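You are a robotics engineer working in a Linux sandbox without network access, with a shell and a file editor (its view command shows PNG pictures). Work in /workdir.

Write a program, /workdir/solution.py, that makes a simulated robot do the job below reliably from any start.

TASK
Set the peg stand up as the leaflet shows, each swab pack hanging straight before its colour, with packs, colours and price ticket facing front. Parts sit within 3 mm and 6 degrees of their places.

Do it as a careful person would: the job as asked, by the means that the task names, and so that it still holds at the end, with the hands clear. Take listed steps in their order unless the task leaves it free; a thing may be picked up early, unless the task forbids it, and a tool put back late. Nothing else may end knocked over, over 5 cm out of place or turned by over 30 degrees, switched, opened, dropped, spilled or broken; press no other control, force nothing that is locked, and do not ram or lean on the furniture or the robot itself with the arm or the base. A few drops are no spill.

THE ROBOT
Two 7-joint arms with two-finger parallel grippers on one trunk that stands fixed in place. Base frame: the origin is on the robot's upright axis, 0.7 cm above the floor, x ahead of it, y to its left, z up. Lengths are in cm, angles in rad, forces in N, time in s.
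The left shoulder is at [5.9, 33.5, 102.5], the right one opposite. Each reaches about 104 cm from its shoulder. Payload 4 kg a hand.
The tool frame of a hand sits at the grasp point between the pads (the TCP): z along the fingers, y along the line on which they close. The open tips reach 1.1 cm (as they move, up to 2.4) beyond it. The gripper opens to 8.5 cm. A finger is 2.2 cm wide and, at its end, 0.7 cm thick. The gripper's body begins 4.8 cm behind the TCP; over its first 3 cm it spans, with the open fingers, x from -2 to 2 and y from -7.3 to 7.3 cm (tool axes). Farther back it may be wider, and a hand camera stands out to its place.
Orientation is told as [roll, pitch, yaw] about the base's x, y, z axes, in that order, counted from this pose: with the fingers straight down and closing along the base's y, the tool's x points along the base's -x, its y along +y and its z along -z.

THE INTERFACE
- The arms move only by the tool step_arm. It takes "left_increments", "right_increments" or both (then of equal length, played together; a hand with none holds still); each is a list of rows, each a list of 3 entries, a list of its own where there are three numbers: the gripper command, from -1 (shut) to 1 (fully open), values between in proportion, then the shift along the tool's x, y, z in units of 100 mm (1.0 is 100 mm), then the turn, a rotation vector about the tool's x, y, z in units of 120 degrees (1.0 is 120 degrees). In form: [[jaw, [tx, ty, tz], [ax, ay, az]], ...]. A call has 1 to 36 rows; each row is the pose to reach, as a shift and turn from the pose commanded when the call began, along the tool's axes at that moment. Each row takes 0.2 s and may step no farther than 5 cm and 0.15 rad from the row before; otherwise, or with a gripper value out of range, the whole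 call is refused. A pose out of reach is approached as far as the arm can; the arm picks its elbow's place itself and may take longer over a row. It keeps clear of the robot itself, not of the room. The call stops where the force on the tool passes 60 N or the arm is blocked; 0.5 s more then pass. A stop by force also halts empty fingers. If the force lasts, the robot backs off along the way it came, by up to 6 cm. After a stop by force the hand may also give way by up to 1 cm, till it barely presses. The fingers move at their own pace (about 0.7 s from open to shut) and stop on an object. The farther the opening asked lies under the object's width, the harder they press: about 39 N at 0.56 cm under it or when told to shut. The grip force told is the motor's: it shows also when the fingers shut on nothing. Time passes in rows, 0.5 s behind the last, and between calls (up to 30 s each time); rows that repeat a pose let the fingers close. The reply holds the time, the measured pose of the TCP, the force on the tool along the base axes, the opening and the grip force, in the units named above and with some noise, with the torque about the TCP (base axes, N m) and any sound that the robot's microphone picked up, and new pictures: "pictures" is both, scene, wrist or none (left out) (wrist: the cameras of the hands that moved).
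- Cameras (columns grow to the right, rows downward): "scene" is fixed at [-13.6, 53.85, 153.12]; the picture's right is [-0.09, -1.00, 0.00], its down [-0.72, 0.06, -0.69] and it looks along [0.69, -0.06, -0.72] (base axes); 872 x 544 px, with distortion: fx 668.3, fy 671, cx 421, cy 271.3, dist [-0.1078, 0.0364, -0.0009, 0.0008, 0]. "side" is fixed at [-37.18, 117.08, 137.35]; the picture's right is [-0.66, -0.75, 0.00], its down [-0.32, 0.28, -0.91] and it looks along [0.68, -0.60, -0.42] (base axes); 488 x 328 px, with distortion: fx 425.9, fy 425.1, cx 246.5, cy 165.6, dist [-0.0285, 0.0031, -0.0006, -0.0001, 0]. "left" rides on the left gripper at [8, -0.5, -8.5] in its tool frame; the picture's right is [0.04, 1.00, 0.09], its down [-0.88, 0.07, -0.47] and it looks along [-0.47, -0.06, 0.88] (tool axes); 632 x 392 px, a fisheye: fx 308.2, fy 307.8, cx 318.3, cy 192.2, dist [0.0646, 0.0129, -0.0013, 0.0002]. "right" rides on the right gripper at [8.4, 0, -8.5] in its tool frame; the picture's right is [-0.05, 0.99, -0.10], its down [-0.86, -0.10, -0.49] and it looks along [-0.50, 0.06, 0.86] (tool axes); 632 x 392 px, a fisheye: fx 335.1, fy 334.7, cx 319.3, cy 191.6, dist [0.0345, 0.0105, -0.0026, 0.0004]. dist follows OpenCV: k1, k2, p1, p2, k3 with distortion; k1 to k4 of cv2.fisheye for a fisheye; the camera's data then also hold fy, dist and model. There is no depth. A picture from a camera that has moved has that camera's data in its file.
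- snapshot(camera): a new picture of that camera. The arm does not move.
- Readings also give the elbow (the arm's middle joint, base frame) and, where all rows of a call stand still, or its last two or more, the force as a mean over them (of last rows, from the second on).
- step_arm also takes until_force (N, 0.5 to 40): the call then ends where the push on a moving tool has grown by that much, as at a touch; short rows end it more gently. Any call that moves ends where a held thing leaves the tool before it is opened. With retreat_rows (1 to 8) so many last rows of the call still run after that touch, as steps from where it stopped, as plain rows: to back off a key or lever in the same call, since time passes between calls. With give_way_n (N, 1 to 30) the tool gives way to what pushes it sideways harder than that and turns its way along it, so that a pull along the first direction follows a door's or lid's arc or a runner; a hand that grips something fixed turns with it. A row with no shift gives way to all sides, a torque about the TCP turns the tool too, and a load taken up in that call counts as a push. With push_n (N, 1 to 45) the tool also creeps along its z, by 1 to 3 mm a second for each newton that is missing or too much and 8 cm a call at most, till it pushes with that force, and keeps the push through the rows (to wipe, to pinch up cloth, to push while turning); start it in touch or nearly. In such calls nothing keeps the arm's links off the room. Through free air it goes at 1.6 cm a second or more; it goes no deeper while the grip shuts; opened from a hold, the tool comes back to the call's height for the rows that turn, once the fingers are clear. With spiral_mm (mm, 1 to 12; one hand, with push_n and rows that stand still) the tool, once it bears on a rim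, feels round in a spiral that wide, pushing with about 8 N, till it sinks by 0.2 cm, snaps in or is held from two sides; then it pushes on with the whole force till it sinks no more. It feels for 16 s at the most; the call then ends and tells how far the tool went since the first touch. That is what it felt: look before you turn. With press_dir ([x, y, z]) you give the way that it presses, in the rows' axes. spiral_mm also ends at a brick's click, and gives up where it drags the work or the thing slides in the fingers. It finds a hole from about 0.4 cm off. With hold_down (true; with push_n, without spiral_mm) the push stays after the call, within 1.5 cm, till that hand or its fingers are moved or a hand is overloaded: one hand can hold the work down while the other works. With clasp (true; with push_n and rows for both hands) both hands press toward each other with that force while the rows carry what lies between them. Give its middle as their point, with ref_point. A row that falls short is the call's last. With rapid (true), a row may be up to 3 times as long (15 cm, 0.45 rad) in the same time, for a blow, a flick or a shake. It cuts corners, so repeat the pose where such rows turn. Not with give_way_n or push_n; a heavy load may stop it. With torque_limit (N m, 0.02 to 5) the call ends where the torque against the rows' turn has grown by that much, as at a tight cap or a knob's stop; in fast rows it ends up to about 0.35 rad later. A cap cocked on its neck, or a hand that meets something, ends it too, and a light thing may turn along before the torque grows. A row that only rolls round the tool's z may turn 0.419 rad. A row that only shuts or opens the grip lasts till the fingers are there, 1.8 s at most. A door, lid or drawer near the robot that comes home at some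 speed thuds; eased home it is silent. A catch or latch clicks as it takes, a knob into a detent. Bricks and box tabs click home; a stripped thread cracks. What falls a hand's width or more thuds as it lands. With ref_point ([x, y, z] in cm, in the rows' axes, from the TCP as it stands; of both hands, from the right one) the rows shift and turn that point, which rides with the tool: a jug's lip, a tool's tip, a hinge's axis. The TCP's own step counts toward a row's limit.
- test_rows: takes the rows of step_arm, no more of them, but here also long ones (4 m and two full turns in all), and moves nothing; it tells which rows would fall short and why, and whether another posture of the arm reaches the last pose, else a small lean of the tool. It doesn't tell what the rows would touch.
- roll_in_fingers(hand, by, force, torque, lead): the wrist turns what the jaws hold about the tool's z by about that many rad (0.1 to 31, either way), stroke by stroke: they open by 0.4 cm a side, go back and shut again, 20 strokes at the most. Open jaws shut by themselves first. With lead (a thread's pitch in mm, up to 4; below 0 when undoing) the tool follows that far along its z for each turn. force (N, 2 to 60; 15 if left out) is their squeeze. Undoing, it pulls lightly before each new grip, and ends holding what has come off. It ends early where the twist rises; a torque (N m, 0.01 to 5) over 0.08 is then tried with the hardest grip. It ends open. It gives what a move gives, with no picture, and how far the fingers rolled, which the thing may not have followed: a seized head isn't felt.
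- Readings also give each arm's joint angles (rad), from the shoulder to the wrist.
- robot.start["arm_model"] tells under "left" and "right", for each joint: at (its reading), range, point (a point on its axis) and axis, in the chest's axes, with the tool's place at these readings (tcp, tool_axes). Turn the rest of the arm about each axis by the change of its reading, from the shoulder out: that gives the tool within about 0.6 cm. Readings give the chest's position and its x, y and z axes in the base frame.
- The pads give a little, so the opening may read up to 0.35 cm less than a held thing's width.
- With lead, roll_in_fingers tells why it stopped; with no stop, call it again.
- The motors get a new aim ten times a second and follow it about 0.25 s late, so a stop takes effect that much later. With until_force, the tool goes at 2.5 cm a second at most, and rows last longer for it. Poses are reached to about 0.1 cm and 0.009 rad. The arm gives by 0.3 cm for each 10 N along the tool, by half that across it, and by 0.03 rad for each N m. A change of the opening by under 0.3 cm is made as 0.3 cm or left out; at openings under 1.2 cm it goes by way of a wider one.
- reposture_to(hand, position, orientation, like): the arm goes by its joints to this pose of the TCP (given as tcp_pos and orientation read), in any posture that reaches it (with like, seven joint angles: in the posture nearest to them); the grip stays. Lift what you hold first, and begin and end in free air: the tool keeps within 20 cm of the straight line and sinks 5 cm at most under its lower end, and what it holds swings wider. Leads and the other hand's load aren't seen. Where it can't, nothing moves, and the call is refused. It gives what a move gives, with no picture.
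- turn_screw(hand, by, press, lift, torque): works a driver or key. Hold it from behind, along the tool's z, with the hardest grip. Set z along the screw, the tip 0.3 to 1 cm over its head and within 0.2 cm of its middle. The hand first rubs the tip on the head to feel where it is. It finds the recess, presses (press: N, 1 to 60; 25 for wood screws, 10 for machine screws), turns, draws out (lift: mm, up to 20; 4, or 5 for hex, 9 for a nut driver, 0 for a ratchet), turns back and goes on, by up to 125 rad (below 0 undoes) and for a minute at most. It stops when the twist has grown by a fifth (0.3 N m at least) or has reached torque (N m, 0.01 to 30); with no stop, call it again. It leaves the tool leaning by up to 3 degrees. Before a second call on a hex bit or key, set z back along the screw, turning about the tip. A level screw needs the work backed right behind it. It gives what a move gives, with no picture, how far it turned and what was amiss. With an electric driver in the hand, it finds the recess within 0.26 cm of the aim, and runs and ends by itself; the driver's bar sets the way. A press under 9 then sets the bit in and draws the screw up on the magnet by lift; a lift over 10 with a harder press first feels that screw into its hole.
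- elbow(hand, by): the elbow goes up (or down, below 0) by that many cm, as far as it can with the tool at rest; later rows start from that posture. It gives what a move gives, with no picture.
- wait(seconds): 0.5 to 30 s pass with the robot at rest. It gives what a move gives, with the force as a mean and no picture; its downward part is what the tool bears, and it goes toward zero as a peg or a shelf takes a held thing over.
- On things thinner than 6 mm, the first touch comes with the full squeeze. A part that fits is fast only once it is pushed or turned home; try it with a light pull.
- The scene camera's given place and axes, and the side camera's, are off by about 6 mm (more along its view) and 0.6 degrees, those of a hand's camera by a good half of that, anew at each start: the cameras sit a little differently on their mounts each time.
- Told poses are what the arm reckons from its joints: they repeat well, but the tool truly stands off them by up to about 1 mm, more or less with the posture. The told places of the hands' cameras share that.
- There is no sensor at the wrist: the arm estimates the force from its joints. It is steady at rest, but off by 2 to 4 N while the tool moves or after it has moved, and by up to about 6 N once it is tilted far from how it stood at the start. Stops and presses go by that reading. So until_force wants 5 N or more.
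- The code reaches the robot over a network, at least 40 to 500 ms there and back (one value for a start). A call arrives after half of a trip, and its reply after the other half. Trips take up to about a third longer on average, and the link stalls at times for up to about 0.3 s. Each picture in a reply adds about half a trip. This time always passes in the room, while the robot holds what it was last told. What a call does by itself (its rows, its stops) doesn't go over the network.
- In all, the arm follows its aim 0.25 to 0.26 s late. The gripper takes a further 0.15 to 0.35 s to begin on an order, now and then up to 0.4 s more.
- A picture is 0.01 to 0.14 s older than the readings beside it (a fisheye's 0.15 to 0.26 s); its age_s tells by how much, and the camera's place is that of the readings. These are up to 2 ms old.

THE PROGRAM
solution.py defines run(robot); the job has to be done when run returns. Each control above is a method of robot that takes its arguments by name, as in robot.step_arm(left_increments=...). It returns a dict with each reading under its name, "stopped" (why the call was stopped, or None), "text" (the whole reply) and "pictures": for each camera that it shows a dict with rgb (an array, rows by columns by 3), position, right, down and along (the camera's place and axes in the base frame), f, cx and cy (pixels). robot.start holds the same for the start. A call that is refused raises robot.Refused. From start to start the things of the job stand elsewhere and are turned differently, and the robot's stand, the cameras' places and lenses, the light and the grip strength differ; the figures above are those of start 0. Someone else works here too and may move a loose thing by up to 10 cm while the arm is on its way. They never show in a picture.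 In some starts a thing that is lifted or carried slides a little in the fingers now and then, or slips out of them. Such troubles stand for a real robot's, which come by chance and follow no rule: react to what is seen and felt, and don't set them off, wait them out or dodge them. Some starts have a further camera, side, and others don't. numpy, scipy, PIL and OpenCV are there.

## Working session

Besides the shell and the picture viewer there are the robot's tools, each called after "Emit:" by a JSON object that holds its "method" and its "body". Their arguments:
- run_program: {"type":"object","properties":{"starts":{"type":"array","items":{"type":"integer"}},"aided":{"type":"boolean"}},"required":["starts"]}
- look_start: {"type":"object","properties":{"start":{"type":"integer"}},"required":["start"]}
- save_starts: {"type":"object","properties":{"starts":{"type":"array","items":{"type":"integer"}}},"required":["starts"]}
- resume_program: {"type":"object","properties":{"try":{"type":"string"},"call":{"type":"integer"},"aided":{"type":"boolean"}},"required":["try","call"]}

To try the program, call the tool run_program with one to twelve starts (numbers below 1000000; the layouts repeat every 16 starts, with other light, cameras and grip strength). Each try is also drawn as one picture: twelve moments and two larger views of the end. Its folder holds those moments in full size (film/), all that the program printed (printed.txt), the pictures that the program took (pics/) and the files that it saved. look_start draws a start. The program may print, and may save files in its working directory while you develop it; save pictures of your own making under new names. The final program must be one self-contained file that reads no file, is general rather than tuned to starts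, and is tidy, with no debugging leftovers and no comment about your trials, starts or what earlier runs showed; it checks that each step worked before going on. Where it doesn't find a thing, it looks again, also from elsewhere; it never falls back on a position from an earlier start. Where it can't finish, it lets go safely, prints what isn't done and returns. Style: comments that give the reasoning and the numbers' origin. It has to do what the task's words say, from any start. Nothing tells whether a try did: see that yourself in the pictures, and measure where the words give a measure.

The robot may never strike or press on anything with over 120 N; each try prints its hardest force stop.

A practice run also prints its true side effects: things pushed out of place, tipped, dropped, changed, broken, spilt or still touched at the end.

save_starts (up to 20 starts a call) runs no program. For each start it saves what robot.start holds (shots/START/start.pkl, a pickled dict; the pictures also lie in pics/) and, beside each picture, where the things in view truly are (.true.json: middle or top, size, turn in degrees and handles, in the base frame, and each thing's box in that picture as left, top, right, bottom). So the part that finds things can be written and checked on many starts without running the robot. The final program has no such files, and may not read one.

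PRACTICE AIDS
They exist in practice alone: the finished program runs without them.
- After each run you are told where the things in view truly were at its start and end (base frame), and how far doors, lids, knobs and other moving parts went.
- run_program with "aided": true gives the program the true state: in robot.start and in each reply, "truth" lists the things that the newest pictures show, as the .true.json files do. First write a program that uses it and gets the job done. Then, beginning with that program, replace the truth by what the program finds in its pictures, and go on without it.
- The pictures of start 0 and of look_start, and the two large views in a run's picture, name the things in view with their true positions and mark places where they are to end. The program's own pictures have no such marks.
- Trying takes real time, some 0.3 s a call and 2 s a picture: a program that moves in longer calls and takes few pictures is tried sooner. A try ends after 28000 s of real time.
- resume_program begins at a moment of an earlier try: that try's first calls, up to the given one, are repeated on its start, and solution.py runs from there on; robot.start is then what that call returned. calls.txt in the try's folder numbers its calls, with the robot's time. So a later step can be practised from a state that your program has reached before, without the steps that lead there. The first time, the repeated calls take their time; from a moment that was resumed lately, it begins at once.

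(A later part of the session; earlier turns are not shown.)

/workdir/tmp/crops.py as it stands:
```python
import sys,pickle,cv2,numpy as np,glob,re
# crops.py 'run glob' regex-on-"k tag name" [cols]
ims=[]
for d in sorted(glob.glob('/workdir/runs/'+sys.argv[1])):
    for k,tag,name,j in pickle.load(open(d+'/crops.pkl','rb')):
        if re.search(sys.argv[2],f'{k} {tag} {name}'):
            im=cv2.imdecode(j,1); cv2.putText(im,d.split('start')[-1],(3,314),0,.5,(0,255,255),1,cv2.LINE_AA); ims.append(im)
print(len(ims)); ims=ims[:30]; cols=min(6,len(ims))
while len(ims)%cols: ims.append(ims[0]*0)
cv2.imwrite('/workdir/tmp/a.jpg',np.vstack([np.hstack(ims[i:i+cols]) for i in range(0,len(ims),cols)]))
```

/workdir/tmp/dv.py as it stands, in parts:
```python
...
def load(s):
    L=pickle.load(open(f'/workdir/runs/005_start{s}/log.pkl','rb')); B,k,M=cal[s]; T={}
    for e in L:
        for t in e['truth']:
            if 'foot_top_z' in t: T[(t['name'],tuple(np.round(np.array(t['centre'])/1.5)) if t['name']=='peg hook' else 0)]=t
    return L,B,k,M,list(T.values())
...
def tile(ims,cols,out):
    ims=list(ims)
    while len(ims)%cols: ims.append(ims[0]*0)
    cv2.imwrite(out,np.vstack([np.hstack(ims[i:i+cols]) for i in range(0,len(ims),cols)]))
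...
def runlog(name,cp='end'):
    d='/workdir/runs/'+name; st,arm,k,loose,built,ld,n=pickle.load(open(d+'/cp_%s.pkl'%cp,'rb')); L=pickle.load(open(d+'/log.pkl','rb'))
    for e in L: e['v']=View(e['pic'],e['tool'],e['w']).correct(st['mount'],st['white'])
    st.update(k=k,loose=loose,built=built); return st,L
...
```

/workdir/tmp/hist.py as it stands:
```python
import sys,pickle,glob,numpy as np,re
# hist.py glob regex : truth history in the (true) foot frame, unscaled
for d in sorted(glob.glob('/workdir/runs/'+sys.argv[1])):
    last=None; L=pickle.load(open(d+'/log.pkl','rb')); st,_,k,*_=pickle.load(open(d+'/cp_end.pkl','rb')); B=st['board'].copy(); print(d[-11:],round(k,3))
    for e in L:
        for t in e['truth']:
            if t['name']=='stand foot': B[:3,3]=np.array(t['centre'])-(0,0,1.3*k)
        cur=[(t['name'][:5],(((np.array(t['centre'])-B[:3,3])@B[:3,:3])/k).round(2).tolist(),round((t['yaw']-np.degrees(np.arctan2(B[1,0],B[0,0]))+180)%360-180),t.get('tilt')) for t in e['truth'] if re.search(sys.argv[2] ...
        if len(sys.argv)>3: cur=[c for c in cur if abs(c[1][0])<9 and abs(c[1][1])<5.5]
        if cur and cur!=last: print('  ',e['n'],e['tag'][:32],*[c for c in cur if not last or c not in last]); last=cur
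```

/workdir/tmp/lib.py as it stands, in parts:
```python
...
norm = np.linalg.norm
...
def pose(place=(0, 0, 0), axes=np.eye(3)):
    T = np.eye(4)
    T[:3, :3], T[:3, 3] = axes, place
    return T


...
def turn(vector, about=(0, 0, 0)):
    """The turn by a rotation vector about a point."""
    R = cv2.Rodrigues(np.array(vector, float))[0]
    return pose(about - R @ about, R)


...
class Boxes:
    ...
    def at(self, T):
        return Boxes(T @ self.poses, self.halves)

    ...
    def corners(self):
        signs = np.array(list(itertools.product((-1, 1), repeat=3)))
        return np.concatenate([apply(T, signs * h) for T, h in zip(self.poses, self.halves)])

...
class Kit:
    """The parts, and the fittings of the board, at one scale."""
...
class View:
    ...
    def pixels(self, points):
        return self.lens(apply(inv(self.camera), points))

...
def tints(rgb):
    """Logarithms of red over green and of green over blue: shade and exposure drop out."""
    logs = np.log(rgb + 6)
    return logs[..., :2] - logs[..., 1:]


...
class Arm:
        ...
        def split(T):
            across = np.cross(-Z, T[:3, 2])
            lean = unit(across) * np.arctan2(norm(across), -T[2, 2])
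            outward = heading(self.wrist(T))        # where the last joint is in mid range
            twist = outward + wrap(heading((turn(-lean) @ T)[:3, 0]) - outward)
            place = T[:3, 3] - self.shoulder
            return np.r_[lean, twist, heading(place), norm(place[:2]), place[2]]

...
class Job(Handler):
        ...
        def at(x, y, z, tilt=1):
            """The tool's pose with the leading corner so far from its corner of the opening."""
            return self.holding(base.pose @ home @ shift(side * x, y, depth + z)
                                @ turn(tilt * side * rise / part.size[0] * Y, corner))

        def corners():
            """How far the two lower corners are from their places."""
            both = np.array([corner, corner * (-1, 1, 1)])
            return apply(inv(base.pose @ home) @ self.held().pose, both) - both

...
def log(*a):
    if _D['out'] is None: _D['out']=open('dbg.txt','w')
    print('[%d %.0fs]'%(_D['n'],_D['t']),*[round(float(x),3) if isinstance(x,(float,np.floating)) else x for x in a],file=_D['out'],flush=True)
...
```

Emit:
{"method": "run_program", "body": {"starts": [1,3,4,7,8,14], "aided": true}}

```text
start 1: the program ran to its end; ended at 590 s after 341 calls; force stops 0; side effects: none; picture: runs/014_start1/film.png
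truly, at the start (base frame, cm): back panel middle [39.8, 78.0, 82.1], turned 133.0 degrees; peg hook middle [37.6, 53.8, 74.7], turned -165.0 degrees; blue swab pack middle [58.3, 34.7, 78.3], turned -48.0 degrees; peg hook middle [24.1, 74.8, 74.7], turned 154.0 degrees; green swab pack middle [71.2, 31.2, 78.3], turned -48.0 degrees; peg hook middle [31.6, 57.4, 74.7], turned -35.0 degrees; orange swab pack middle [69.2, 44.4, 78.3], turned -48.0 degrees; price ticket middle [37.2, 73.2, 74.8], turned 132.0 degrees
truly, at the end (base frame, cm): back panel middle [54.5, 56.0, 82.7], turned -48.0 degrees; peg hook middle [48.3, 59.1, 90.4], turned -48.0 degrees; blue swab pack middle [48.0, 58.7, 85.0], turned -48.0 degrees; peg hook middle [56.9, 49.5, 90.4], turned -48.0 degrees; green swab pack middle [52.2, 53.9, 85.0], turned -48.0 degrees; peg hook middle [52.6, 54.3, 90.4], turned -48.0 degrees; orange swab pack middle [56.7, 49.3, 85.0], turned -48.0 degrees; price ticket middle [37.2, 73.2, 74.8], turned 132.0 degrees; stand foot middle [52.0, 53.8, 74.1], turned -48.0 degrees; peg stand board middle [52.0, 53.8, 73.7], turned -48.0 degrees; peg stand leaflet middle [86.2, 63.3, 85.3], turned -56.0 degrees
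orange pack: it is no longer where it was seen
orange pack: it was not found
orange pack: it was not found

start 3: the program ran to its end; ended at 1006 s after 476 calls; force stops 0; side effects: none; picture: runs/014_start3/film.png
truly, at the start (base frame, cm): back panel middle [46.5, 70.4, 80.8], turned 129.0 degrees; peg hook middle [23.4, 73.1, 72.8], turned -164.0 degrees; blue swab pack middle [59.7, 28.1, 77.1], turned -51.0 degrees; peg hook middle [64.6, 50.0, 73.7], turned 19.0 degrees; green swab pack middle [72.0, 24.3, 77.1], turned -51.0 degrees; peg hook middle [44.7, 35.2, 73.7], turned -23.0 degrees; orange swab pack middle [70.6, 37.0, 77.1], turned -51.0 degrees; price ticket middle [41.0, 66.0, 73.8], turned 129.0 degrees; stand foot middle [54.4, 46.7, 73.1], turned -51.0 degrees; peg stand board middle [54.4, 46.7, 72.7], turned -51.0 degrees
truly, at the end (base frame, cm): back panel middle [56.9, 48.7, 81.3], turned -51.0 degrees; peg hook middle [51.1, 51.9, 88.7], turned -51.0 degrees; blue swab pack middle [50.7, 51.6, 83.5], turned -51.0 degrees; peg hook middle [58.9, 42.3, 88.7], turned -51.0 degrees; green swab pack middle [54.7, 46.8, 83.5], turned -50.0 degrees; peg hook middle [55.0, 47.1, 88.7], turned -51.0 degrees; orange swab pack middle [58.5, 42.0, 83.5], turned -50.0 degrees; price ticket middle [30.7, 57.6, 72.0], turned 129.0 degrees; stand foot middle [54.4, 46.7, 73.1], turned -51.0 degrees; peg stand board middle [54.4, 46.7, 72.7], turned -51.0 degrees
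hook: the arm fell short of its goal
hook: the fingers did not close on it
ticket: it did not stay as it was put down
ticket: it was not found
ticket: it was not found

start 4: the program ran to its end; ended at 582 s after 299 calls; force stops 0; side effects: none; picture: runs/014_start4/film.png
truly, at the start (base frame, cm): back panel middle [42.0, 76.1, 83.0], turned 131.0 degrees; peg hook middle [25.6, 78.2, 75.4], turned 159.0 degrees; blue swab pack middle [57.6, 31.3, 79.1], turned -48.0 degrees; peg hook middle [25.5, 60.7, 75.4], turned 1.0 degrees; green swab pack middle [70.8, 27.6, 79.1], turned -49.0 degrees; peg hook middle [36.4, 57.1, 75.4], turned -66.0 degrees; orange swab pack middle [68.9, 41.2, 79.1], turned -49.0 degrees; price ticket middle [36.4, 71.2, 75.5], turned 131.0 degrees; stand foot middle [51.3, 51.1, 74.8], turned -49.0 degrees; peg stand board middle [51.3, 51.1, 74.4], turned -49.0 degrees
truly, at the end (base frame, cm): back panel middle [53.8, 53.2, 83.6], turned -49.0 degrees; peg hook middle [51.8, 51.5, 91.5], turned -49.0 degrees; blue swab pack middle [47.1, 56.1, 85.9], turned -49.0 degrees; peg hook middle [56.1, 46.5, 91.5], turned -49.0 degrees; green swab pack middle [51.4, 51.1, 85.9], turned -48.0 degrees; peg hook middle [47.5, 56.4, 91.5], turned -49.0 degrees; orange swab pack middle [55.7, 46.1, 85.9], turned -49.0 degrees; price ticket middle [47.6, 47.9, 76.7], turned -49.0 degrees; stand foot middle [51.3, 51.0, 74.8], turned -49.0 degrees; peg stand board middle [51.3, 51.1, 74.4], turned -49.0 degrees

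start 7: the program ran to its end; ended at 562 s after 325 calls; force stops 0; side effects: none; picture: runs/014_start7/film.png
truly, at the start (base frame, cm): back panel middle [36.6, 71.6, 81.4], turned 136.0 degrees; peg hook middle [16.3, 59.8, 73.4], turned -179.0 degrees; blue swab pack middle [55.5, 30.3, 77.7], turned -44.0 degrees; peg hook middle [32.4, 48.6, 74.1], turned -53.0 degrees; green swab pack middle [68.4, 27.9, 77.7], turned -44.0 degrees; peg hook middle [23.2, 77.8, 72.4], turned -111.0 degrees; orange swab pack middle [65.4, 40.7, 77.7], turned -44.0 degrees; price ticket middle [31.6, 66.4, 74.2], turned 136.0 degrees; stand foot middle [47.7, 48.5, 73.5], turned -44.0 degrees; peg stand board middle [47.7, 48.5, 73.1], turned -44.0 degrees; peg stand leaflet middle [81.4, 58.4, 84.7], turned -43.0 degrees
truly, at the end (base frame, cm): back panel middle [49.8, 50.7, 82.0], turned -43.0 degrees; peg hook middle [47.9, 48.7, 89.4], turned -43.0 degrees; blue swab pack middle [43.0, 52.6, 84.1], turned -44.0 degrees; peg hook middle [52.5, 44.3, 89.4], turned -43.0 degrees; green swab pack middle [47.4, 48.3, 84.1], turned -43.0 degrees; peg hook middle [43.3, 53.0, 89.4], turned -43.0 degrees; orange swab pack middle [52.1, 43.9, 84.1], turned -43.0 degrees; price ticket middle [44.6, 45.2, 75.4], turned -43.0 degrees; stand foot middle [47.7, 48.5, 73.5], turned -43.0 degrees; peg stand board middle [47.7, 48.5, 73.1], turned -44.0 degrees; peg stand leaflet middle [81.4, 58.4, 84.7], turned -43.0 degrees
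truly, parts that move: brown carton left bottom flap turns from 90 (shut) to 0 (open) degrees: 0 at the start, 0 to 0 on the way, 0 at the end; brown carton left wall turns from 90 (shut) to 0 (open) degrees: 2 at the start, 2 to 2 on the way, 2 at the end
ticket: the arm did not get over its goal

start 8: the program ran to its end; ended at 237 s after 195 calls; force stops 0; side effects: pegs panel is still touched; picture: runs/014_start8/film.png
truly, at the start (base frame, cm): back panel middle [34.4, 68.0, 80.7], turned 142.0 degrees; peg hook middle [21.4, 56.1, 73.7], turned 14.0 degrees; blue swab pack middle [56.3, 29.9, 77.1], turned -41.0 degrees; peg hook middle [37.8, 35.7, 72.8], turned -114.0 degrees; green swab pack middle [68.9, 28.0, 77.1], turned -42.0 degrees; peg hook middle [33.0, 47.5, 73.7], turned 18.0 degrees; orange swab pack middle [65.5, 40.4, 77.1], turned -41.0 degrees; price ticket middle [32.2, 65.4, 73.7], turned 139.0 degrees; stand foot middle [48.1, 47.3, 73.1], turned -41.0 degrees; peg stand board middle [48.1, 47.3, 72.7], turned -41.0 degrees; peg stand leaflet middle [80.8, 54.2, 84.3], turned -40.0 degrees
truly, at the end (base frame, cm): back panel middle [50.6, 49.4, 86.5], turned -41.0 degrees; peg hook middle [21.4, 56.1, 73.7], turned 14.0 degrees; blue swab pack middle [56.3, 29.9, 77.1], turned -41.0 degrees; peg hook middle [37.8, 35.7, 72.8], turned -114.0 degrees; green swab pack middle [68.9, 28.1, 77.1], turned -42.0 degrees; peg hook middle [33.0, 47.5, 73.7], turned 18.0 degrees; orange swab pack middle [65.5, 40.4, 77.1], turned -41.0 degrees; price ticket middle [32.2, 65.4, 73.7], turned 139.0 degrees; stand foot middle [48.1, 47.4, 73.1], turned -41.0 degrees; peg stand board middle [48.1, 47.4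, 72.7], turned -41.0 degrees; peg stand leaflet middle [80.8, 54.2, 84.3], turned -40.0 degrees
panel: it did not go in
panel: it did not go in
panel: it did not go in

start 14: the program ran to its end; ended at 383 s after 190 calls; force stops 0; side effects: none; picture: runs/014_start14/film.png
truly, at the start (base frame, cm): back panel middle [32.7, 71.4, 81.8], turned 139.0 degrees; peg hook middle [9.3, 60.7, 72.8], turned -63.0 degrees; blue swab pack middle [53.3, 32.8, 78.1], turned -42.0 degrees; peg hook middle [29.4, 42.9, 72.8], turned -36.0 degrees; green swab pack middle [66.3, 30.8, 78.1], turned -42.0 degrees; peg hook middle [22.9, 59.7, 74.5], turned 173.0 degrees; orange swab pack middle [62.9, 43.5, 78.1], turned -42.0 degrees; price ticket middle [28.5, 68.3, 74.6], turned 138.0 degrees; stand foot middle [45.0, 50.8, 73.9], turned -42.0 degrees; peg stand board middle [45.0, 50.8, 73.5], turned -42.0 degrees
truly, at the end (base frame, cm): back panel middle [47.2, 53.3, 82.4], turned -42.0 degrees; peg hook middle [41.0, 55.7, 90.0], turned -42.0 degrees; blue swab pack middle [53.3, 32.8, 78.1], turned -42.0 degrees; peg hook middle [29.4, 42.9, 72.8], turned -36.0 degrees; green swab pack middle [66.3, 30.8, 78.1], turned -42.0 degrees; peg hook middle [45.6, 51.6, 90.0], turned -42.0 degrees; orange swab pack middle [62.9, 43.5, 78.1], turned -42.0 degrees; price ticket middle [28.5, 68.3, 74.6], turned 138.0 degrees; stand foot middle [45.0, 50.8, 73.9], turned -42.0 degrees; peg stand board middle [45.0, 50.8, 73.5], turned -42.0 degrees
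hook: there is no way to take it as it lies
hook: there is no way to take it as it lies
hook: there is no way to take it as it lies
hook: there is no way to take it as it lies
hook: there is no way to take it as it lies
hook: there is no way to take it as it lies
```

```bash
cd /workdir && for s in 1 3 4 7 8 14; do echo START $s; grep "foot \[\|touch" runs/014_start$s/dbg.txt | tail -3 | cut -c1-150;  grep -m2 "base foot" runs/014_start$s/dbg.txt | tail -1; done; cut -c1-200 runs/014_start8/dbg.txt | sed -n '/===== panel 0/,/TROUBLE/p' | grep -v ">>" | head -24
```

```text
START 1
[23 43s] foot [ 0.031 -0.239  0.708  0.004 -0.011 -0.309 -0.234  0.468  0.007 -0.001  0.003] 0.786 0.979 [52.028 53.7   72.824] -48.273
[28 57s] touch True 0.017 [-0.8  0.   2. ]
[30 60s] foot [-0.004  0.     0.001  0.    -0.001 -0.314 -0.235  0.458  0.006 -0.001  0.003] 0.78 0.977 [52.026 53.703 72.842] -48.267
[62 111s] #15 base foot m1.00 [-0.03 -0.03  0.  ] [ 0.  -0.  -0.1] 0.923 ERR [ 0.06 -0.08  0.02] yaw -48/-48.0 tilt 0/0
START 3
[23 51s] foot [ 0.002  0.04   0.127 -0.    -0.001 -0.009 -0.006 -0.313  0.004  0.001 -0.004] 0.853 0.937 [54.341 46.669 71.888] -50.64
[28 66s] touch True -0.038 [-2. -1.  0.]
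[30 70s] foot [ 0.002 -0.     0.002 -0.     0.    -0.008 -0.013 -0.284  0.004  0.001 -0.004] 0.849 0.938 [54.342 46.666 71.852] -50.641
[62 132s] #15 base foot m1.00 [-0.02 -0.02 -0.  ] [ 0. -0. -0.] 0.895 ERR [-0.03 -0.09 -0.03] yaw -51/-51.0 tilt 0/0
START 4
[23 48s] foot [-0.075  0.079 -0.654  0.005  0.005 -0.123 -0.202  0.702 -0.007  0.007 -0.005] 0.838 1.003 [51.193 51.025 73.531] -49.041
[27 60s] touch True -0.082 [ 0.8 -3.8  1. ]
[29 64s] foot [-0.002  0.001  0.002  0.     0.002 -0.125 -0.215  0.774 -0.006  0.007 -0.006] 0.835 1.004 [51.192 51.028 73.452] -49.031
[60 122s] #15 base foot m1.00 [-0.01 -0.07 -0.  ] [0. 0. 0.] 0.959 ERR [-0.03 -0.2  -0.04] yaw -49/-49.0 tilt 0/0
START 7
[23 46s] foot [ 0.012 -0.029  0.231 -0.002 -0.004 -0.013  0.149 -0.431 -0.002  0.001 -0.002] 0.824 0.961 [47.64  48.537 72.198] -43.506
[28 60s] touch True -0.001 [-1.8 -2.2  1.1]
[30 63s] foot [ 0.    -0.    -0.    -0.    -0.    -0.013  0.149 -0.429 -0.002  0.001 -0.002] 0.827 0.961 [47.64  48.536 72.197] -43.507
[62 120s] #15 base foot m1.00 [0.   0.01 0.  ] [ 0. -0.  0.] 0.907 ERR [-0.07 -0.   -0.05] yaw -43/-44.0 tilt 0/0
START 8
[23 41s] foot [ 0.05  -0.073  0.237 -0.004 -0.006 -0.142  0.352 -0.04   0.001  0.002  0.003] 0.779 0.939 [48.077 47.338 71.864] -41.546
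[28 54s] touch True -0.049 [-0.1 -1.1  1.3]
[30 57s] foot [-0.003  0.002  0.001  0.     0.001 -0.144  0.352  0.003  0.002  0.002  0.002] 0.784 0.939 [48.076 47.341 71.817] -41.524
[54 94s] #15 base foot m1.00 [ 0.04 -0.04  0.  ] [-0.  -0.  -0.1] 0.742 ERR [ 0.06 -0.1  -0.06] yaw -42/-41.0 tilt 0/0
START 14
[23 43s] foot [ 0.    -0.041 -0.008 -0.001 -0.003 -0.243 -0.321 -0.014 -0.007  0.001 -0.005] 0.817 0.962 [45.085 50.808 72.647] -41.922
[28 56s] touch True 0.008 [-0.3 -0.6  1.6]
[30 59s] foot [ 0.    -0.    -0.001  0.    -0.    -0.244 -0.318 -0.019 -0.007  0.001 -0.005] 0.813 0.962 [45.085 50.808 72.655] -41.92
[62 110s] #15 base foot m1.00 [ 0.01 -0.05 -0.  ] [ 0. -0. -0.] 0.944 ERR [0.07 0.01 0.01] yaw -42/-42.0 tilt 0/0
[30 57s] ===== panel 0
[33 64s] reposture [-0.089  0.129  0.929  2.016 -0.18   0.796  0.22 ] [-0.912  0.106  0.     1.994 -0.007  0.779  0.022] True
[38 70s] #8 found panel m0.33 [-24.02   6.36  -0.06] [-0.1  0.1  3.4] 0.777 [0.33, 0.33, 0.32] ERR [-0.07 -0.02 -0.02] yaw -38/142.0 tilt 0/0
[38 70s]       busy panel -0.402 0.007
[38 70s]       busy panel 0.386 0.42
[38 70s] plan [0.213 0.205] 
      [0.114 0.341]
[38 70s] chosen 0 0.327 None
[41 75s] #9 hover panel m1.00 [-23.97   6.38  -0.06] [  -0.2   -0.1 -176.8] 0.964 [0.726] 2.0 [ 0.048 -0.02   0.001] ERR [-0.02 -0.02 -0.02] yaw 142/142.0 tilt 0/0
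[43 80s] gripped 0.73 0.751 [-0.7 -0.5  0.5]
[45 82s] #10 load panel m0.85 [-24.3    6.5    2.92] [  -1.3    0.3 -176.6] [0.21 0.01 0.  ] [0.1 1.  0. ] [0.498] 0.73 ERR [0.05 0.06 1.26] yaw 142/142.0 tilt 1/0
[48 89s] #11 load panel m0.87 [-0.67  0.27  5.67] [0.1 4.6 0.4] [0.14 0.05 0.03] [0.  0.6 0. ] [0.492] 0.73 ERR [-0.02 -0.01  1.18] yaw -41/-41.0 tilt 5/5
[50 90s] #12 load panel m0.84 [-0.61  3.19  4.17] [-0.5  4.8  0. ] [0.26 0.1  0.1 ] [-0.3  0.2  0.1] [0.445] 0.76 ERR [-0.04 -0.04  1.18] yaw -42/-42.0 tilt 5/4
[50 90s] #13 base foot m1.00 [0.03 0.04 0.  ] [-0. -0. -0.] 0.848 ERR [-0.02  0.06 -0.06] yaw -42/-41.0 tilt 0/0
[52 93s] blocked 0 [-0.55  0.01 -0.12] 1.28 [ 0.7 -1.1  0.3]
[54 94s] #14 load panel m0.84 [-0.39  3.26  3.82] [-0.   3.9 -0.1] [0.32 0.1  0.13] [-0.3  0.8  0.2] [0.448] 0.76 ERR [ 0.18 -0.06  1.04] yaw -42/-41.0 tilt 4/4
[54 94s] #15 base foot m1.00 [ 0.04 -0.04  0.  ] [-0.  -0.  -0.1] 0.742 ERR [ 0.06 -0.1  -0.06] yaw -42/-41.0 tilt 0/0
[56 97s] blocked 0.06 [-0.65  0.11 -0.3 ] 1.08 [ 0.7 -1.5 -0.5]
[58 98s] #16 load panel m0.86 [-0.81  3.31  4.03] [0.2 5.2 0.2] [0.27 0.08 0.09] [-0.2 -0.1  0.1] [0.45] 0.76 ERR [-0.05 -0.04  1.13] yaw -41/-41.0 tilt 5/4
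[58 98s] #17 base foot m1.00 [ 0.07 -0.01  0.  ] [-0. -0. -0.] 0.788 ERR [ 0.09 -0.07 -0.06] yaw -42/-41.0 tilt 0/0
[60 101s] blocked -0.06 [-0.7   0.03 -0.19] 1.25 [-0.1 -0.5  0. ]
[62 102s] #18 load panel m0.86 [-0.48  3.31  4.01] [0.4 4.3 0. ] [0.24 0.08 0.06] [-0.1 -0.2  0.1] [0.444] 0.76 ERR [ 0.01 -0.06  1.23] yaw -41/-41.0 tilt 4/4
[62 102s] #19 base foot m1.00 [ 0.02 -0.05  0.  ] [-0. -0. -0.] 0.763 ERR [ 0.04 -0.11 -0.06] yaw -42/-41.0 tilt 0/0
[64 104s] blocked 0 [-0.6   0.07 -0.2 ] 1.24 [ 0.1 -0.4 -0.6]
```

```bash
cd /workdir && cut -c1-220 runs/014_start1/dbg.txt | sed -n '/===== orange pack 0/,/TROUBLE/p' | tail -12; python tmp/hist.py '014_start1' orange 1 | tail -6;  echo; cut -c1-220 runs/014_start3/dbg.txt | grep -A1 "=====\|TROUBLE\|chosen\|AGAIN\|repost" | grep -v "^--\|CHECK\|found\|hover"; cut -c1-220 runs/014_start3/dbg.txt | sed -n '/===== ticket 0/,/TROUBLE/p' | head -20
```

```text
[235 411s] #68 load orange pack m0.79 [ 6.36 -5.04  7.16] [5.2 0.1 0.1] [-0.28  0.03  0.22] [-0.  -0.6  0. ] [0.304] 4.2 ERR [ 0.02 -0.12 -0.31] yaw -48/-48.0 tilt 5/5
[237 412s] #69 load orange pack m0.82 [ 6.24 -2.21  7.21] [5.3 0.  0.1] [-0.26 -0.07  0.25] [-0.1 -0.3 -0. ] [0.31] 4.2 ERR [ 0.05 -0.12 -0.26] yaw -48/-48.0 tilt 5/5
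[237 412s] #70 base hook m1.00 [ 6.32  3.51 15.64] [1.2 0.3 1.8] 0.623 ERR [ 0.1   0.12 -0.21] yaw -47/-48.0 tilt 1/0
[238 416s] thread True [ 0.645 -1.38   0.3  ]
[239 416s] #71 load orange pack m0.93 [6.42 1.51 7.08] [4.8 0.2 0.1] [-0.24 -0.03  0.2 ] [ 0.  -0.9  0. ] [0.308] 4.2 ERR [-0.03 -0.12 -0.28] yaw -48/-48.0 tilt 5/5
[239 416s] #72 base hook m1.00 [ 6.37  3.41 15.64] [1.3 0.3 2.1] 0.288 ERR [ 0.17  0.02 -0.21] yaw -46/-48.0 tilt 1/0
[240 418s] lowered [0.349 0.091 1.   ]
[248 425s] #73 base hook m1.00 [ 6.37  3.28 15.65] [1.4 0.3 0.7] 0.607 ERR [ 0.03 -0.05 -0.11] yaw -48/-48.0 tilt 1/3
[248 425s] #74 review orange pack m1.00 [6.51 0.67 6.6 ] [-0.2 -0.4 -0.4] 0.532 [0.336] [0.02 0.27 0.02] [-5.2 -0.5 -0.4] ERR [ 0.06 -0.55 -0.08] yaw -49/-48.0 tilt 0/5
[248 425s] AGAIN
[251 429s] #75 hover orange pack m1.00 [6.51 0.67 6.6 ] [-0.1 -0.4 -0.3] 0.276 [0.497] 1.1 [ 0.    -0.006 -0.001] ERR [ 0.07 -0.56 -0.09] yaw -49/-48.0 tilt 0/5
[251 429s] TROUBLE orange pack it is no longer where it was seen
/014_start1 0.977
   237 check_load/thread/install/run ('orang', [6.43, -3.4, 13.17], 0, 5)
   239 check_load/thread/install/run ('orang', [6.71, 0.46, 13.06], 0, 5)
   241 release/install/run/run ('orang', [6.64, 0.52, 12.55], 0, 5)
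   243 release/install/run/run ('orang', [6.64, 0.52, 12.45], 0, 5)

[30 70s] ===== panel 0
[37 84s] chosen 0 0.33 None
[62 132s] ===== hook 0
[68 145s] chosen 10 0.988 None
[93 206s] ===== hook 0
[100 220s] chosen 25 10.503 [[-0.0, -0.0, -1.0, -21.7], [1.0, 0.0, 0.0, -9.4], [0.0, -1.0, 0.0, 0.9]]
[102 232s] TROUBLE hook the arm fell short of its goal
[104 235s] ===== hook 1
[149 340s] chosen 10 1.103 None
[155 356s] TROUBLE hook the fingers did not close on it
[157 358s] ===== hook 2
[163 368s] chosen 4 10.364 [[0.0, -0.0, -1.0, -40.4], [-0.0, 1.0, 0.0, -3.8], [1.0, 0.0, 0.0, 0.1]]
[183 411s] chosen 7 4.627 None
[208 464s] ===== hook 0
[229 517s] chosen 0 0.759 None
[237 539s] reposture [-0.895  0.665 -0.923  1.457  0.248  1.059  0.929] [-0.429  0.494 -0.1    1.471 -0.312  1.085  1.363] True
[240 544s] #61 load hook m0.69 [ 6.91  0.28 21.27] [ -0.5 -17.5   0.2] [-0.07  0.01  0.08] [-0.  -2.3  0.1] [0.326] 1.76 ERR [-0.09 -0.05 -0.16] yaw -50/-50.0 tilt 17/19
[255 571s] ===== blue pack 0
[262 586s] chosen 0 0.596 None
[284 624s] ===== green pack 0
[309 670s] chosen 0 0.692 None
[332 710s] ===== orange pack 0
[340 726s] chosen 0 0.711 None
[363 764s] ===== ticket 0
[370 778s] chosen 3 9.79 [[-1.0, -0.0, 0.0, -23.4], [0.0, -1.0, 0.0, -9.4], [0.0, 0.0, 1.0, 0.0]]
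[392 824s] TROUBLE ticket it did not stay as it was put down
[394 828s] ===== ticket 1
[435 917s] ===== ticket 2
[363 764s] ===== ticket 0
[370 778s] #100 found ticket m0.57 [-23.39   1.89  -0.03] [ -0.    0.7 179.9] 0.873 [0.57, 0.56, 0.55] ERR [ 0.02 -0.04 -0.11] yaw 129/129.0 tilt 0/0
[370 778s]       busy ticket 0.437 0.008
[370 778s]       busy ticket -0.425 0.14
[370 778s] plan [2.272 2.048 1.833 1.625   inf   inf   inf   inf] 
      [  inf   inf   inf   inf 2.854 1.869 2.013 2.183]
[370 778s] chosen 3 9.79 [[-1.0, -0.0, 0.0, -23.4], [0.0, -1.0, 0.0, -9.4], [0.0, 0.0, 1.0, 0.0]]
[374 788s] #101 hover ticket m1.00 [-23.39   1.91  -0.03] [ -0.    0.7 180. ] 0.864 [0.748] 2.0 [0.014 0.011 0.002] ERR [ 0.02 -0.02 -0.1 ] yaw 129/129.0 tilt 0/0
[376 794s] gripped 0.28 0.281 [-0.1  2.5  1.2]
[378 796s] #102 load ticket m0.76 [-23.23   1.96   2.93] [ -0.4   0.9 179.9] [0.04 0.01 0.04] [ 0.   0.1 -0. ] [0.668] 0.28 ERR [ 0.18  0.03 -0.15] yaw 129/129.0 tilt 1/1
[381 802s] #103 load ticket m0.91 [-23.43  -9.36   2.91] [ -0.8   0.4 179.9] [ 0.   -0.01 -0.01] [ 0.1  0.2 -0.1] [0.651] 0.28 ERR [ 0.06  0.01 -0.16] yaw 129/129.0 tilt 1/0
[383 806s]    >> stopped in row 7 (left hand): the force on the too []
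[392 824s] TROUBLE ticket it did not stay as it was put down
```

```bash
cd /workdir && cut -c1-250 runs/014_start3/dbg.txt | sed -n '/^\[93 206s\] =====/,/^\[183/p' | grep -v "found [^h]"; echo; grep -B4 -A3 TROUBLE runs/014_start7/dbg.txt | cut -c1-250; echo;  grep "found hook" runs/014_start14/dbg.txt | tail -1; python tmp/truth.py 3 14 | grep "hook\|start"
```

```text
[93 206s] ===== hook 0
[100 220s] #26 found hook m0.08 [  1.9  -12.92   2.99] [  39.8 -174.7   -9.6] 0.468 [0.08, 0.07, 0.03] ERR [ 0.04 -0.19 -0.88] yaw 155/-23.0 tilt 174/0
[100 220s] plan [  inf   inf   inf   inf   inf   inf   inf   inf   inf   inf   inf   inf   inf   inf   inf   inf   inf   inf   inf   inf   inf   inf   inf   inf 3.209 3.141] 
      [0.424 0.424 2.344   inf   inf 0.636 0.637 2.628   inf   inf 0.636 0.637 0.938 2.397   inf 0.424 0.424 1.205 2.785   inf   inf   inf   inf   inf   inf   inf]
[100 220s] chosen 25 10.503 [[-0.0, -0.0, -1.0, -21.7], [1.0, 0.0, 0.0, -9.4], [0.0, -1.0, 0.0, 0.9]]
[102 232s] TROUBLE hook the arm fell short of its goal
[104 235s] ===== hook 1
[123 276s] #32 found hook m0.40 [ 1.72 10.84 -0.01] [ 0.6 -0.7 69.1] 0.931 [0.4, 0.3, 0.11] ERR [-0.02 -0.07 -0.08] yaw 18/19.0 tilt 1/0
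[123 276s] #33 found hook m0.12 [  1.68 -12.67   2.46] [-41.6 174.9   0.8] 0.6 [0.12, 0.06, 0.06] ERR [-0.07 -0.09 -1.19] yaw 156/-23.0 tilt 179/0
[143 324s] #37 found hook m0.11 [  1.66 -12.73   3.55] [-150.    95.8    0.4] 0.629 [0.11, 0.08, 0.06] ERR [ 1.    2.96 -0.02] yaw -116/-23.0 tilt 178/0
[149 340s] #38 found hook m0.09 [  1.64 -12.23  -0.86] [  2.4  -1.1 -90.4] 0.485 [0.09, 0.03, 0.03] ERR [-3.59  2.42 -1.02] yaw -141/-23.0 tilt 2/0
[149 340s] plan [0.971 2.198   inf   inf   inf 0.467 1.691   inf   inf   inf 0.467 1.691   inf   inf   inf 0.971 2.198   inf   inf   inf 1.524 1.758 4.403 4.325   inf   inf] 
      [0.424 0.424 2.344   inf   inf 0.636 0.637 2.628   inf   inf 0.636 0.637 0.938 2.397   inf 0.424 0.424 1.205 2.785   inf   inf   inf   inf   inf   inf   inf]
[149 340s] chosen 10 1.103 None
[153 350s] #39 hover hook m1.00 [  1.63 -12.23  -0.85] [  2.4  -1.1 -90.5] 0.439 [0.338] 2.0 [-0.005  0.     0.005] ERR [-3.59  2.41 -1.01] yaw -141/-23.0 tilt 2/0
[155 356s] gripped 2.44 1.763 [-1.6  1.2  2. ]
[155 356s] TROUBLE hook the fingers did not close on it
[157 358s] ===== hook 2
[163 368s] #40 found hook m0.13 [  1.24 -14.61   0.1 ] [ 26.4 -86.9  25.5] 0.674 [0.13, 0.05, 0.04] ERR [ 0.   -0.09 -0.07] yaw -92/-143.0 tilt 90/90
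[163 368s] plan [  inf   inf   inf   inf 3.173   inf   inf   inf   inf 3.708   inf   inf   inf   inf   inf   inf   inf   inf   inf   inf   inf   inf   inf   inf   inf   inf] 
      [0.424 0.424 2.344   inf   inf 0.636 0.637 2.628   inf   inf 0.636 0.637 0.938 2.397   inf 0.424 0.424 1.205 2.785   inf   inf   inf   inf   inf   inf   inf]
[163 368s] chosen 4 10.364 [[0.0, -0.0, -1.0, -40.4], [-0.0, 1.0, 0.0, -3.8], [1.0, 0.0, 0.0, 0.1]]
[166 378s] #41 hover hook m1.00 [  1.25 -14.58   0.08] [ 26.4 -86.9  25.5] 0.511 [0.189] 2.0 [ 0.031  0.014 -0.019] ERR [ 0.01 -0.06 -0.09] yaw -92/-143.0 tilt 90/90
[168 384s] gripped 1.76 1.763 [0.1 0.4 2.1]
[170 386s] #42 load hook m0.61 [  1.2  -14.72   2.93] [ 25.6 -85.2  25.9] [-0.09  0.    0.13] [-0.  -1.8 -0. ] [0.144] 1.76 ERR [-0.12 -0.14 -0.17] yaw -28/86.0 tilt 88/90
[173 394s] #43 load hook m0.57 [-40.03  -3.86   2.87] [ -0.3 -90.4   0. ] [ 0.21 -0.    0.3 ] [ 0.  -1.3 -0. ] [0.439] 1.76 ERR [ 0.26 -0.04  0.52] yaw 105/-48.0 tilt 90/87
[175 398s]    >> stopped in row 3 (left hand): the force on the too []
[183 411s] #44 found hook m0.12 [-40.74  -3.82   0.19] [ -0.7 -90.9   0.3] 0.648 [0.12, 0.07, 0.06] ERR [-0.09 -0.04  0.04] yaw 95/-177.0 tilt 91/90

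[296 499s] chosen 1 3.718 None
[300 509s] #87 hover ticket m1.00 [-23.94   1.92  -0.04] [  0.    0.8 180. ] 0.909 [0.748] 2.0 [-0.005 -0.001 -0.005] ERR [-0.01  0.02 -0.12] yaw 136/136.0 tilt 0/0
[302 514s] gripped 0.28 0.288 [-3.7  0.8 -0.6]
[304 516s] #88 load ticket m0.97 [-23.9    1.91   2.91] [ -0.2   0.9 179.8] [-0.    0.01  0.03] [-0.1  0.1 -0. ] [0.651] 0.28 ERR [-0.05 -0.05 -0.17] yaw 136/136.0 tilt 1/1
[306 527s] TROUBLE ticket the arm did not get over its goal
[307 528s] ===== ticket 1
[310 532s] #89 load ticket m0.89 [-0.51 -7.6   5.58] [0.1 6.  0.1] [-0.02 -0.01  0.02] [ 0.1 -1.2 -0. ] [0.517] 0.28 ERR [0.11 0.01 0.19] yaw -43/-44.0 tilt 6/2
[312 533s] #90 load ticket m0.93 [-0.63 -4.49  4.14] [ 0.   7.5 -0.1] [0.02 0.01 0.03] [ 0.1 -0.9 -0.1] [0.525] 0.28 ERR [0.09 0.   0.24] yaw -44/-44.0 tilt 8/3

[188 378s] #42 found hook m0.32 [ -8.92 -14.85   0.09] [ 74.9 -65.1  73.7] 0.785 [0.32, 0.13, 0.11] ERR [ 0.08 -0.   -0.1 ] yaw -42/-36.0 tilt 90/90
start 3 [54.4 46.7 73.1] -51.0 sc 0.932 [71.9, 74.3] [44.62, 56.47, 107.64] [37.62, 1.29, 97.09] True
   peg hook     [-43.  -8.] -113.0 0 [-0.9  2.7]
   peg hook     [  3.  -15.9] 28.0 0 [0.  3.5]
   peg hook     [ 4.1 10.7] 70.0 0 [0.  3.5]
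start 14 [45.  50.8 73.9] -42.0 sc 0.958 [72.7, 75.2] [41.83, 50.62, 98.83] [37.27, 5.16, 101.15] True
   peg hook     [-34.6 -17.3] -21.0 90 [-0.9  1.1]
   peg hook     [-23.4  -8.5] -145.0 0 [0.  3.6]
   peg hook     [ -6.6 -17. ] 6.0 90 [-0.9  1.1]
```

```bash
cd /workdir && python tmp/crops.py '014_start3' '^(26|33|38|39|40|44) '; grep -h "found hook" runs/01[34]*/dbg.txt | sed -E 's/.* m([0-9.]+) \[[^]]*\] \[[^]]*\] ([0-9.]+) (\[[^]]*\]).*/\3/' | tr -d ' \n'
```

```text
16
[0.39,0.14,0.12][0.25,0.11,0.06][0.16,0.04,0.02][0.36,0.11,0.09][0.27,0.24,0.16][0.42,0.21,0.1][0.25,0.12,0.12][0.2,0.11,0.11][0.28,0.14,0.12][0.25,0.1,0.04][0.39,0.08,0.06][0.29,0.21,0.09][0.28,0.14,0.1][0.48,0.18,0.1][0.27,0.12,0.1][0.54,0.37,0.09][0.38,0.09,0.09][0.48,0.19,0.12][0.45,0.24,0.14][0.23,0.1,0.1][0.12,0.12,0.05][0.26,0.07,0.07][0.26,0.08,0.05][0.44,0.26,0.08][0.55,0.41,0.11][0.37,0.16,0.11][0.37,0.21,0.08][0.35,0.17,0.06][0.31,0.15,0.15][0.28,0.18,0.14][0.24,0.06,0.05][0.17,0.09,0.05][0.27,0.1,0.1][0.38,0.08,0.04][0.31,0.13,0.1][0.43,0.14,0.08][0.38,0.09,0.05][0.42,0.32,0.08][0.32,0.11,0.07][0.23,0.06,0.06][0.18,0.06,0.06][0.25,0.1,0.06][0.37,0.16,0.1][0.23,0.08,0.06][0.38,0.13,0.05][0.36,0.13,0.08][0.28,0.1,0.07][0.21,0.18,0.18][0.28,0.21,0.11][0.19,0.12,0.09][0.29,0.19,0.12][0.24,0.14,0.12][0.31,0.14,0.12][0.3,0.14,0.11][0.38,0.17,0.06][0.35,0.14,0.14][0.28,0.11,0.11][0.32,0.13,0.11][0.52,0.26,0.15][0.29,0.14,0.04][0.15,0.12,0.05][0.29,0.07,0.05][0.08,0.07,0.03][0.4,0.3,0.11][0.12,0.06,0.06][0.11,0.08,0.06][0.09,0.03,0.03][0.13,0.05,0.04][0.12,0.07,0.06][0.36,0.28,0.08][0.45,0.38,0.1][0.3,0.11,0.09][0.26,0.04,0.04][0.24,0.1,0.07][0.3,0.09,0.07][0.29,0.07,0.06][0.41,0.09,0.08][0.31,0.07,0.07][0.34,0.18,0.16][0.33,0.14,0.12][0.26,0.11,0.06][0.28,0.15,0.07][0.28,0.11,0.07][0.4,0.12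,0.1][0.44,0.2,0.1][0.34,0.18,0.1][0.24,0.14,0.07]
```

View /workdir/tmp/a.jpg

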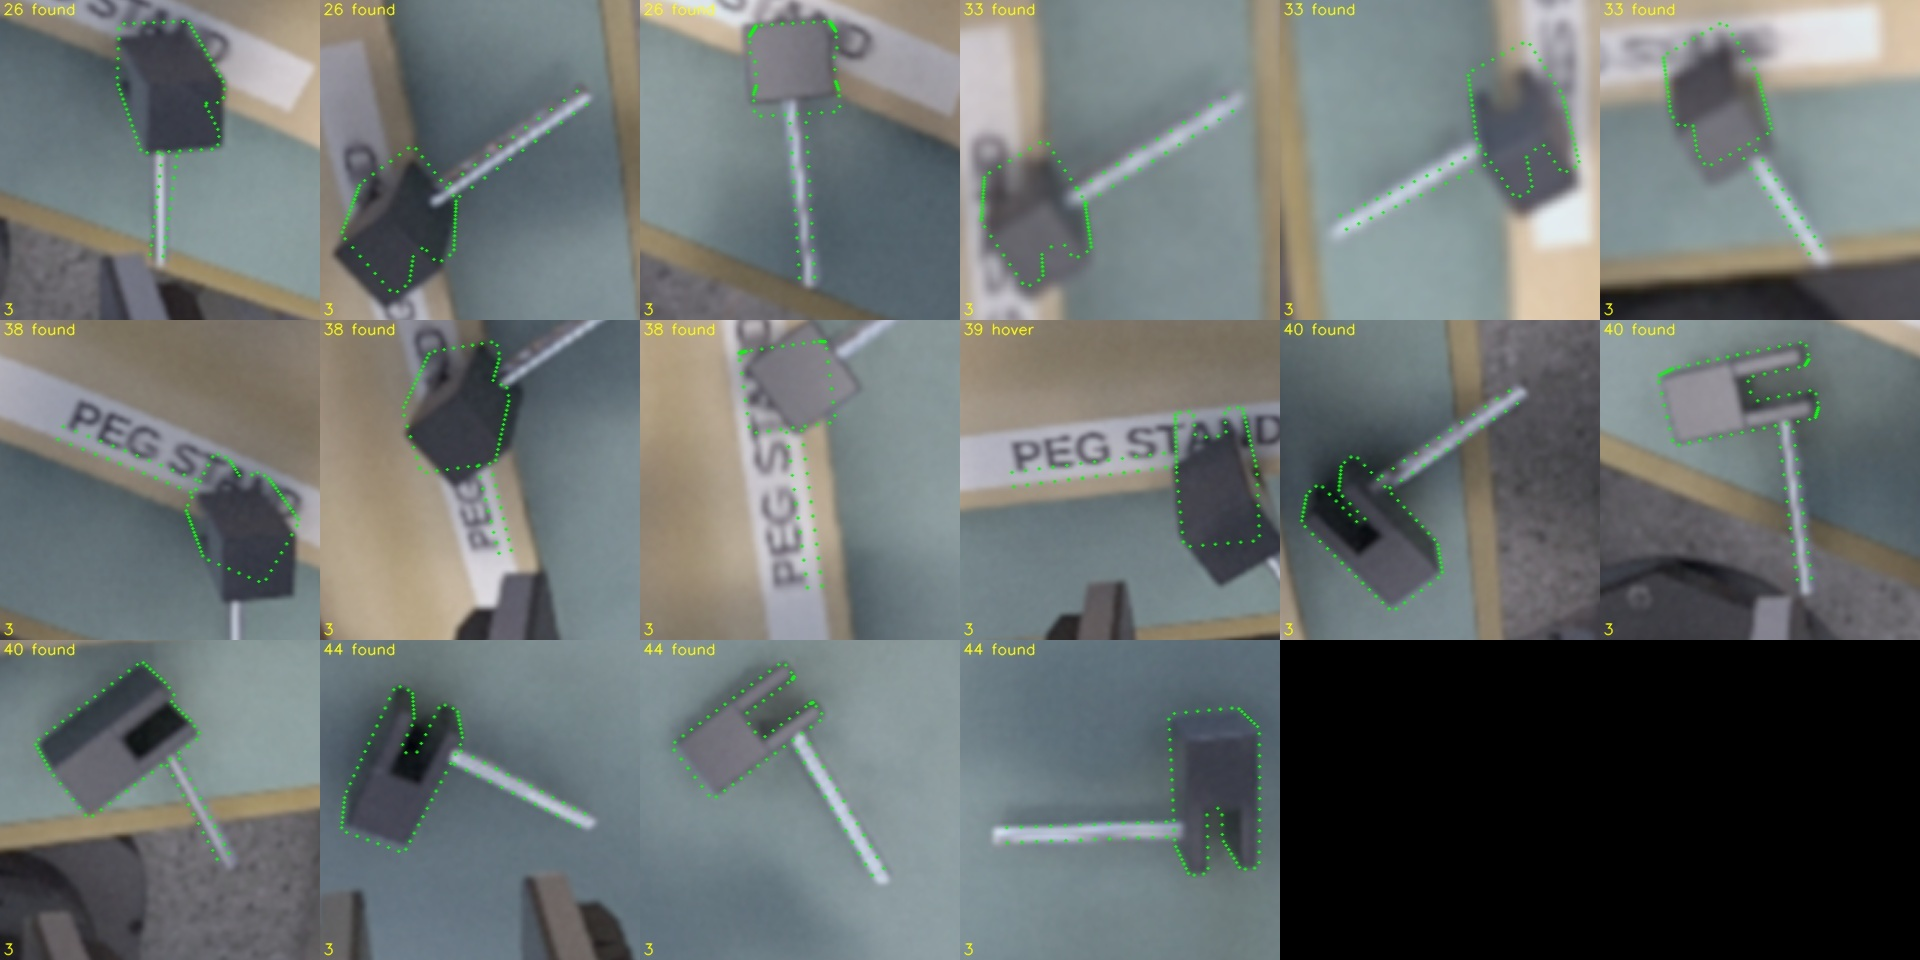

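```bash
cd /workdir/tmp && cat > hk.py <<'EOF'
from dv import *
import re,glob,lib
lib.log=lambda *a:None; lib.report=lambda *a:None
def vec(s): return np.array(s.split(),float)
def cases(pat='01[34]*',name='hook',tag='found'):
    for d in sorted(glob.glob('/workdir/runs/'+pat)):
        st,L=runlog(d.split('/')[-1]); idx={e['n']:i for i,e in enumerate(L)}
        for l in open(d+'/dbg.txt'):
            m=re.match(r'\[(\d+) .*#(\d+) %s (%s) m([\d.]+) \[(.*?)\] \[(.*?)\].*ERR \[(.*?)\]'%(tag,name),l)
            if not m or int(m[1]) not in idx: continue
            i=idx[int(m[1])]
            if tag=='found' and 'inspect' not in L[i]['tag']: continue
            E=[e for e in L[max(i-2,0):i+1] if e['tag']==L[i]['tag']] if tag in('found','review') else [L[i]]
            yield dict(id=d.split('/')[-1][1:].replace('_start','/')+'#'+m[2],name=m[3],st=st,V=[e['v'] for e in E],T=st['board']@pose(vec(m[5]))@turn(np.radians(vec(m[6]))),err=vec(m[7]),truth=L[i]['truth'])
EOF
cat > t19.py <<'EOF'
from hk import *
I=[];O=[]
for c in cases():
    if norm(c['err'])>.4: continue
    K=Kit(c['st']['k']); 
    for v in c['V']:
        m=np.zeros(v.rgb.shape[:2],np.uint8)
        for cs in v.pixels(K.hook.boxes.at(c['T']).corners()).reshape(-1,8,2): cv2.fillConvexPoly(m,cv2.convexHull(cs.astype(np.int32)),1)
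        rgb=v.rgb*200/v.white; F=np.dstack([tints(rgb),np.log((rgb.mean(-1)+6)/160)])
        I.append(F[cv2.erode(m,np.ones((7,7)))>0][::5]); O.append(F[(cv2.dilate(m,np.ones((27,27)))>0)&(cv2.dilate(m,np.ones((7,7)))==0)][::9])
I=np.concatenate(I);O=np.concatenate(O); np.savez('hookpx.npz',I=I,O=O); ims=[]
for lo,hi in ((-3,-1.5),(-1.5,-1.1),(-1.1,-.8),(-.8,-.5),(-.5,-.25),(-.25,0),(0,.2),(.2,1)):
    im=np.zeros((300,300,3),np.float32)
    for A,ch in ((I,2),(O,1)):
        a=A[(A[:,2]>lo)&(A[:,2]<=hi)]; h=np.histogram2d(-a[:,1],a[:,0],100,[[-.5,.5]]*2)[0]; im[...,ch]=cv2.resize(np.log1p(h)*55,(300,300),interpolation=0)
        cv2.putText(im,str(len(a)),(200,15*ch),0,.45,(255,255,255))
    im[150,::30]=im[::30,150]=255; im[151,::30]=im[::30,151]=255; im[:,0]=im[0]=200; cv2.putText(im,f'{lo} {hi}',(5,15),0,.5,(255,255,255)); ims.append(im.clip(0,255))
tile(ims,4,'a.jpg')
EOF
python t19.py
```

```text
[ WARN:0@5.418] global loadsave.cpp:1063 imwrite_ Unsupported depth image for selected encoder is fallbacked to CV_8U.
```

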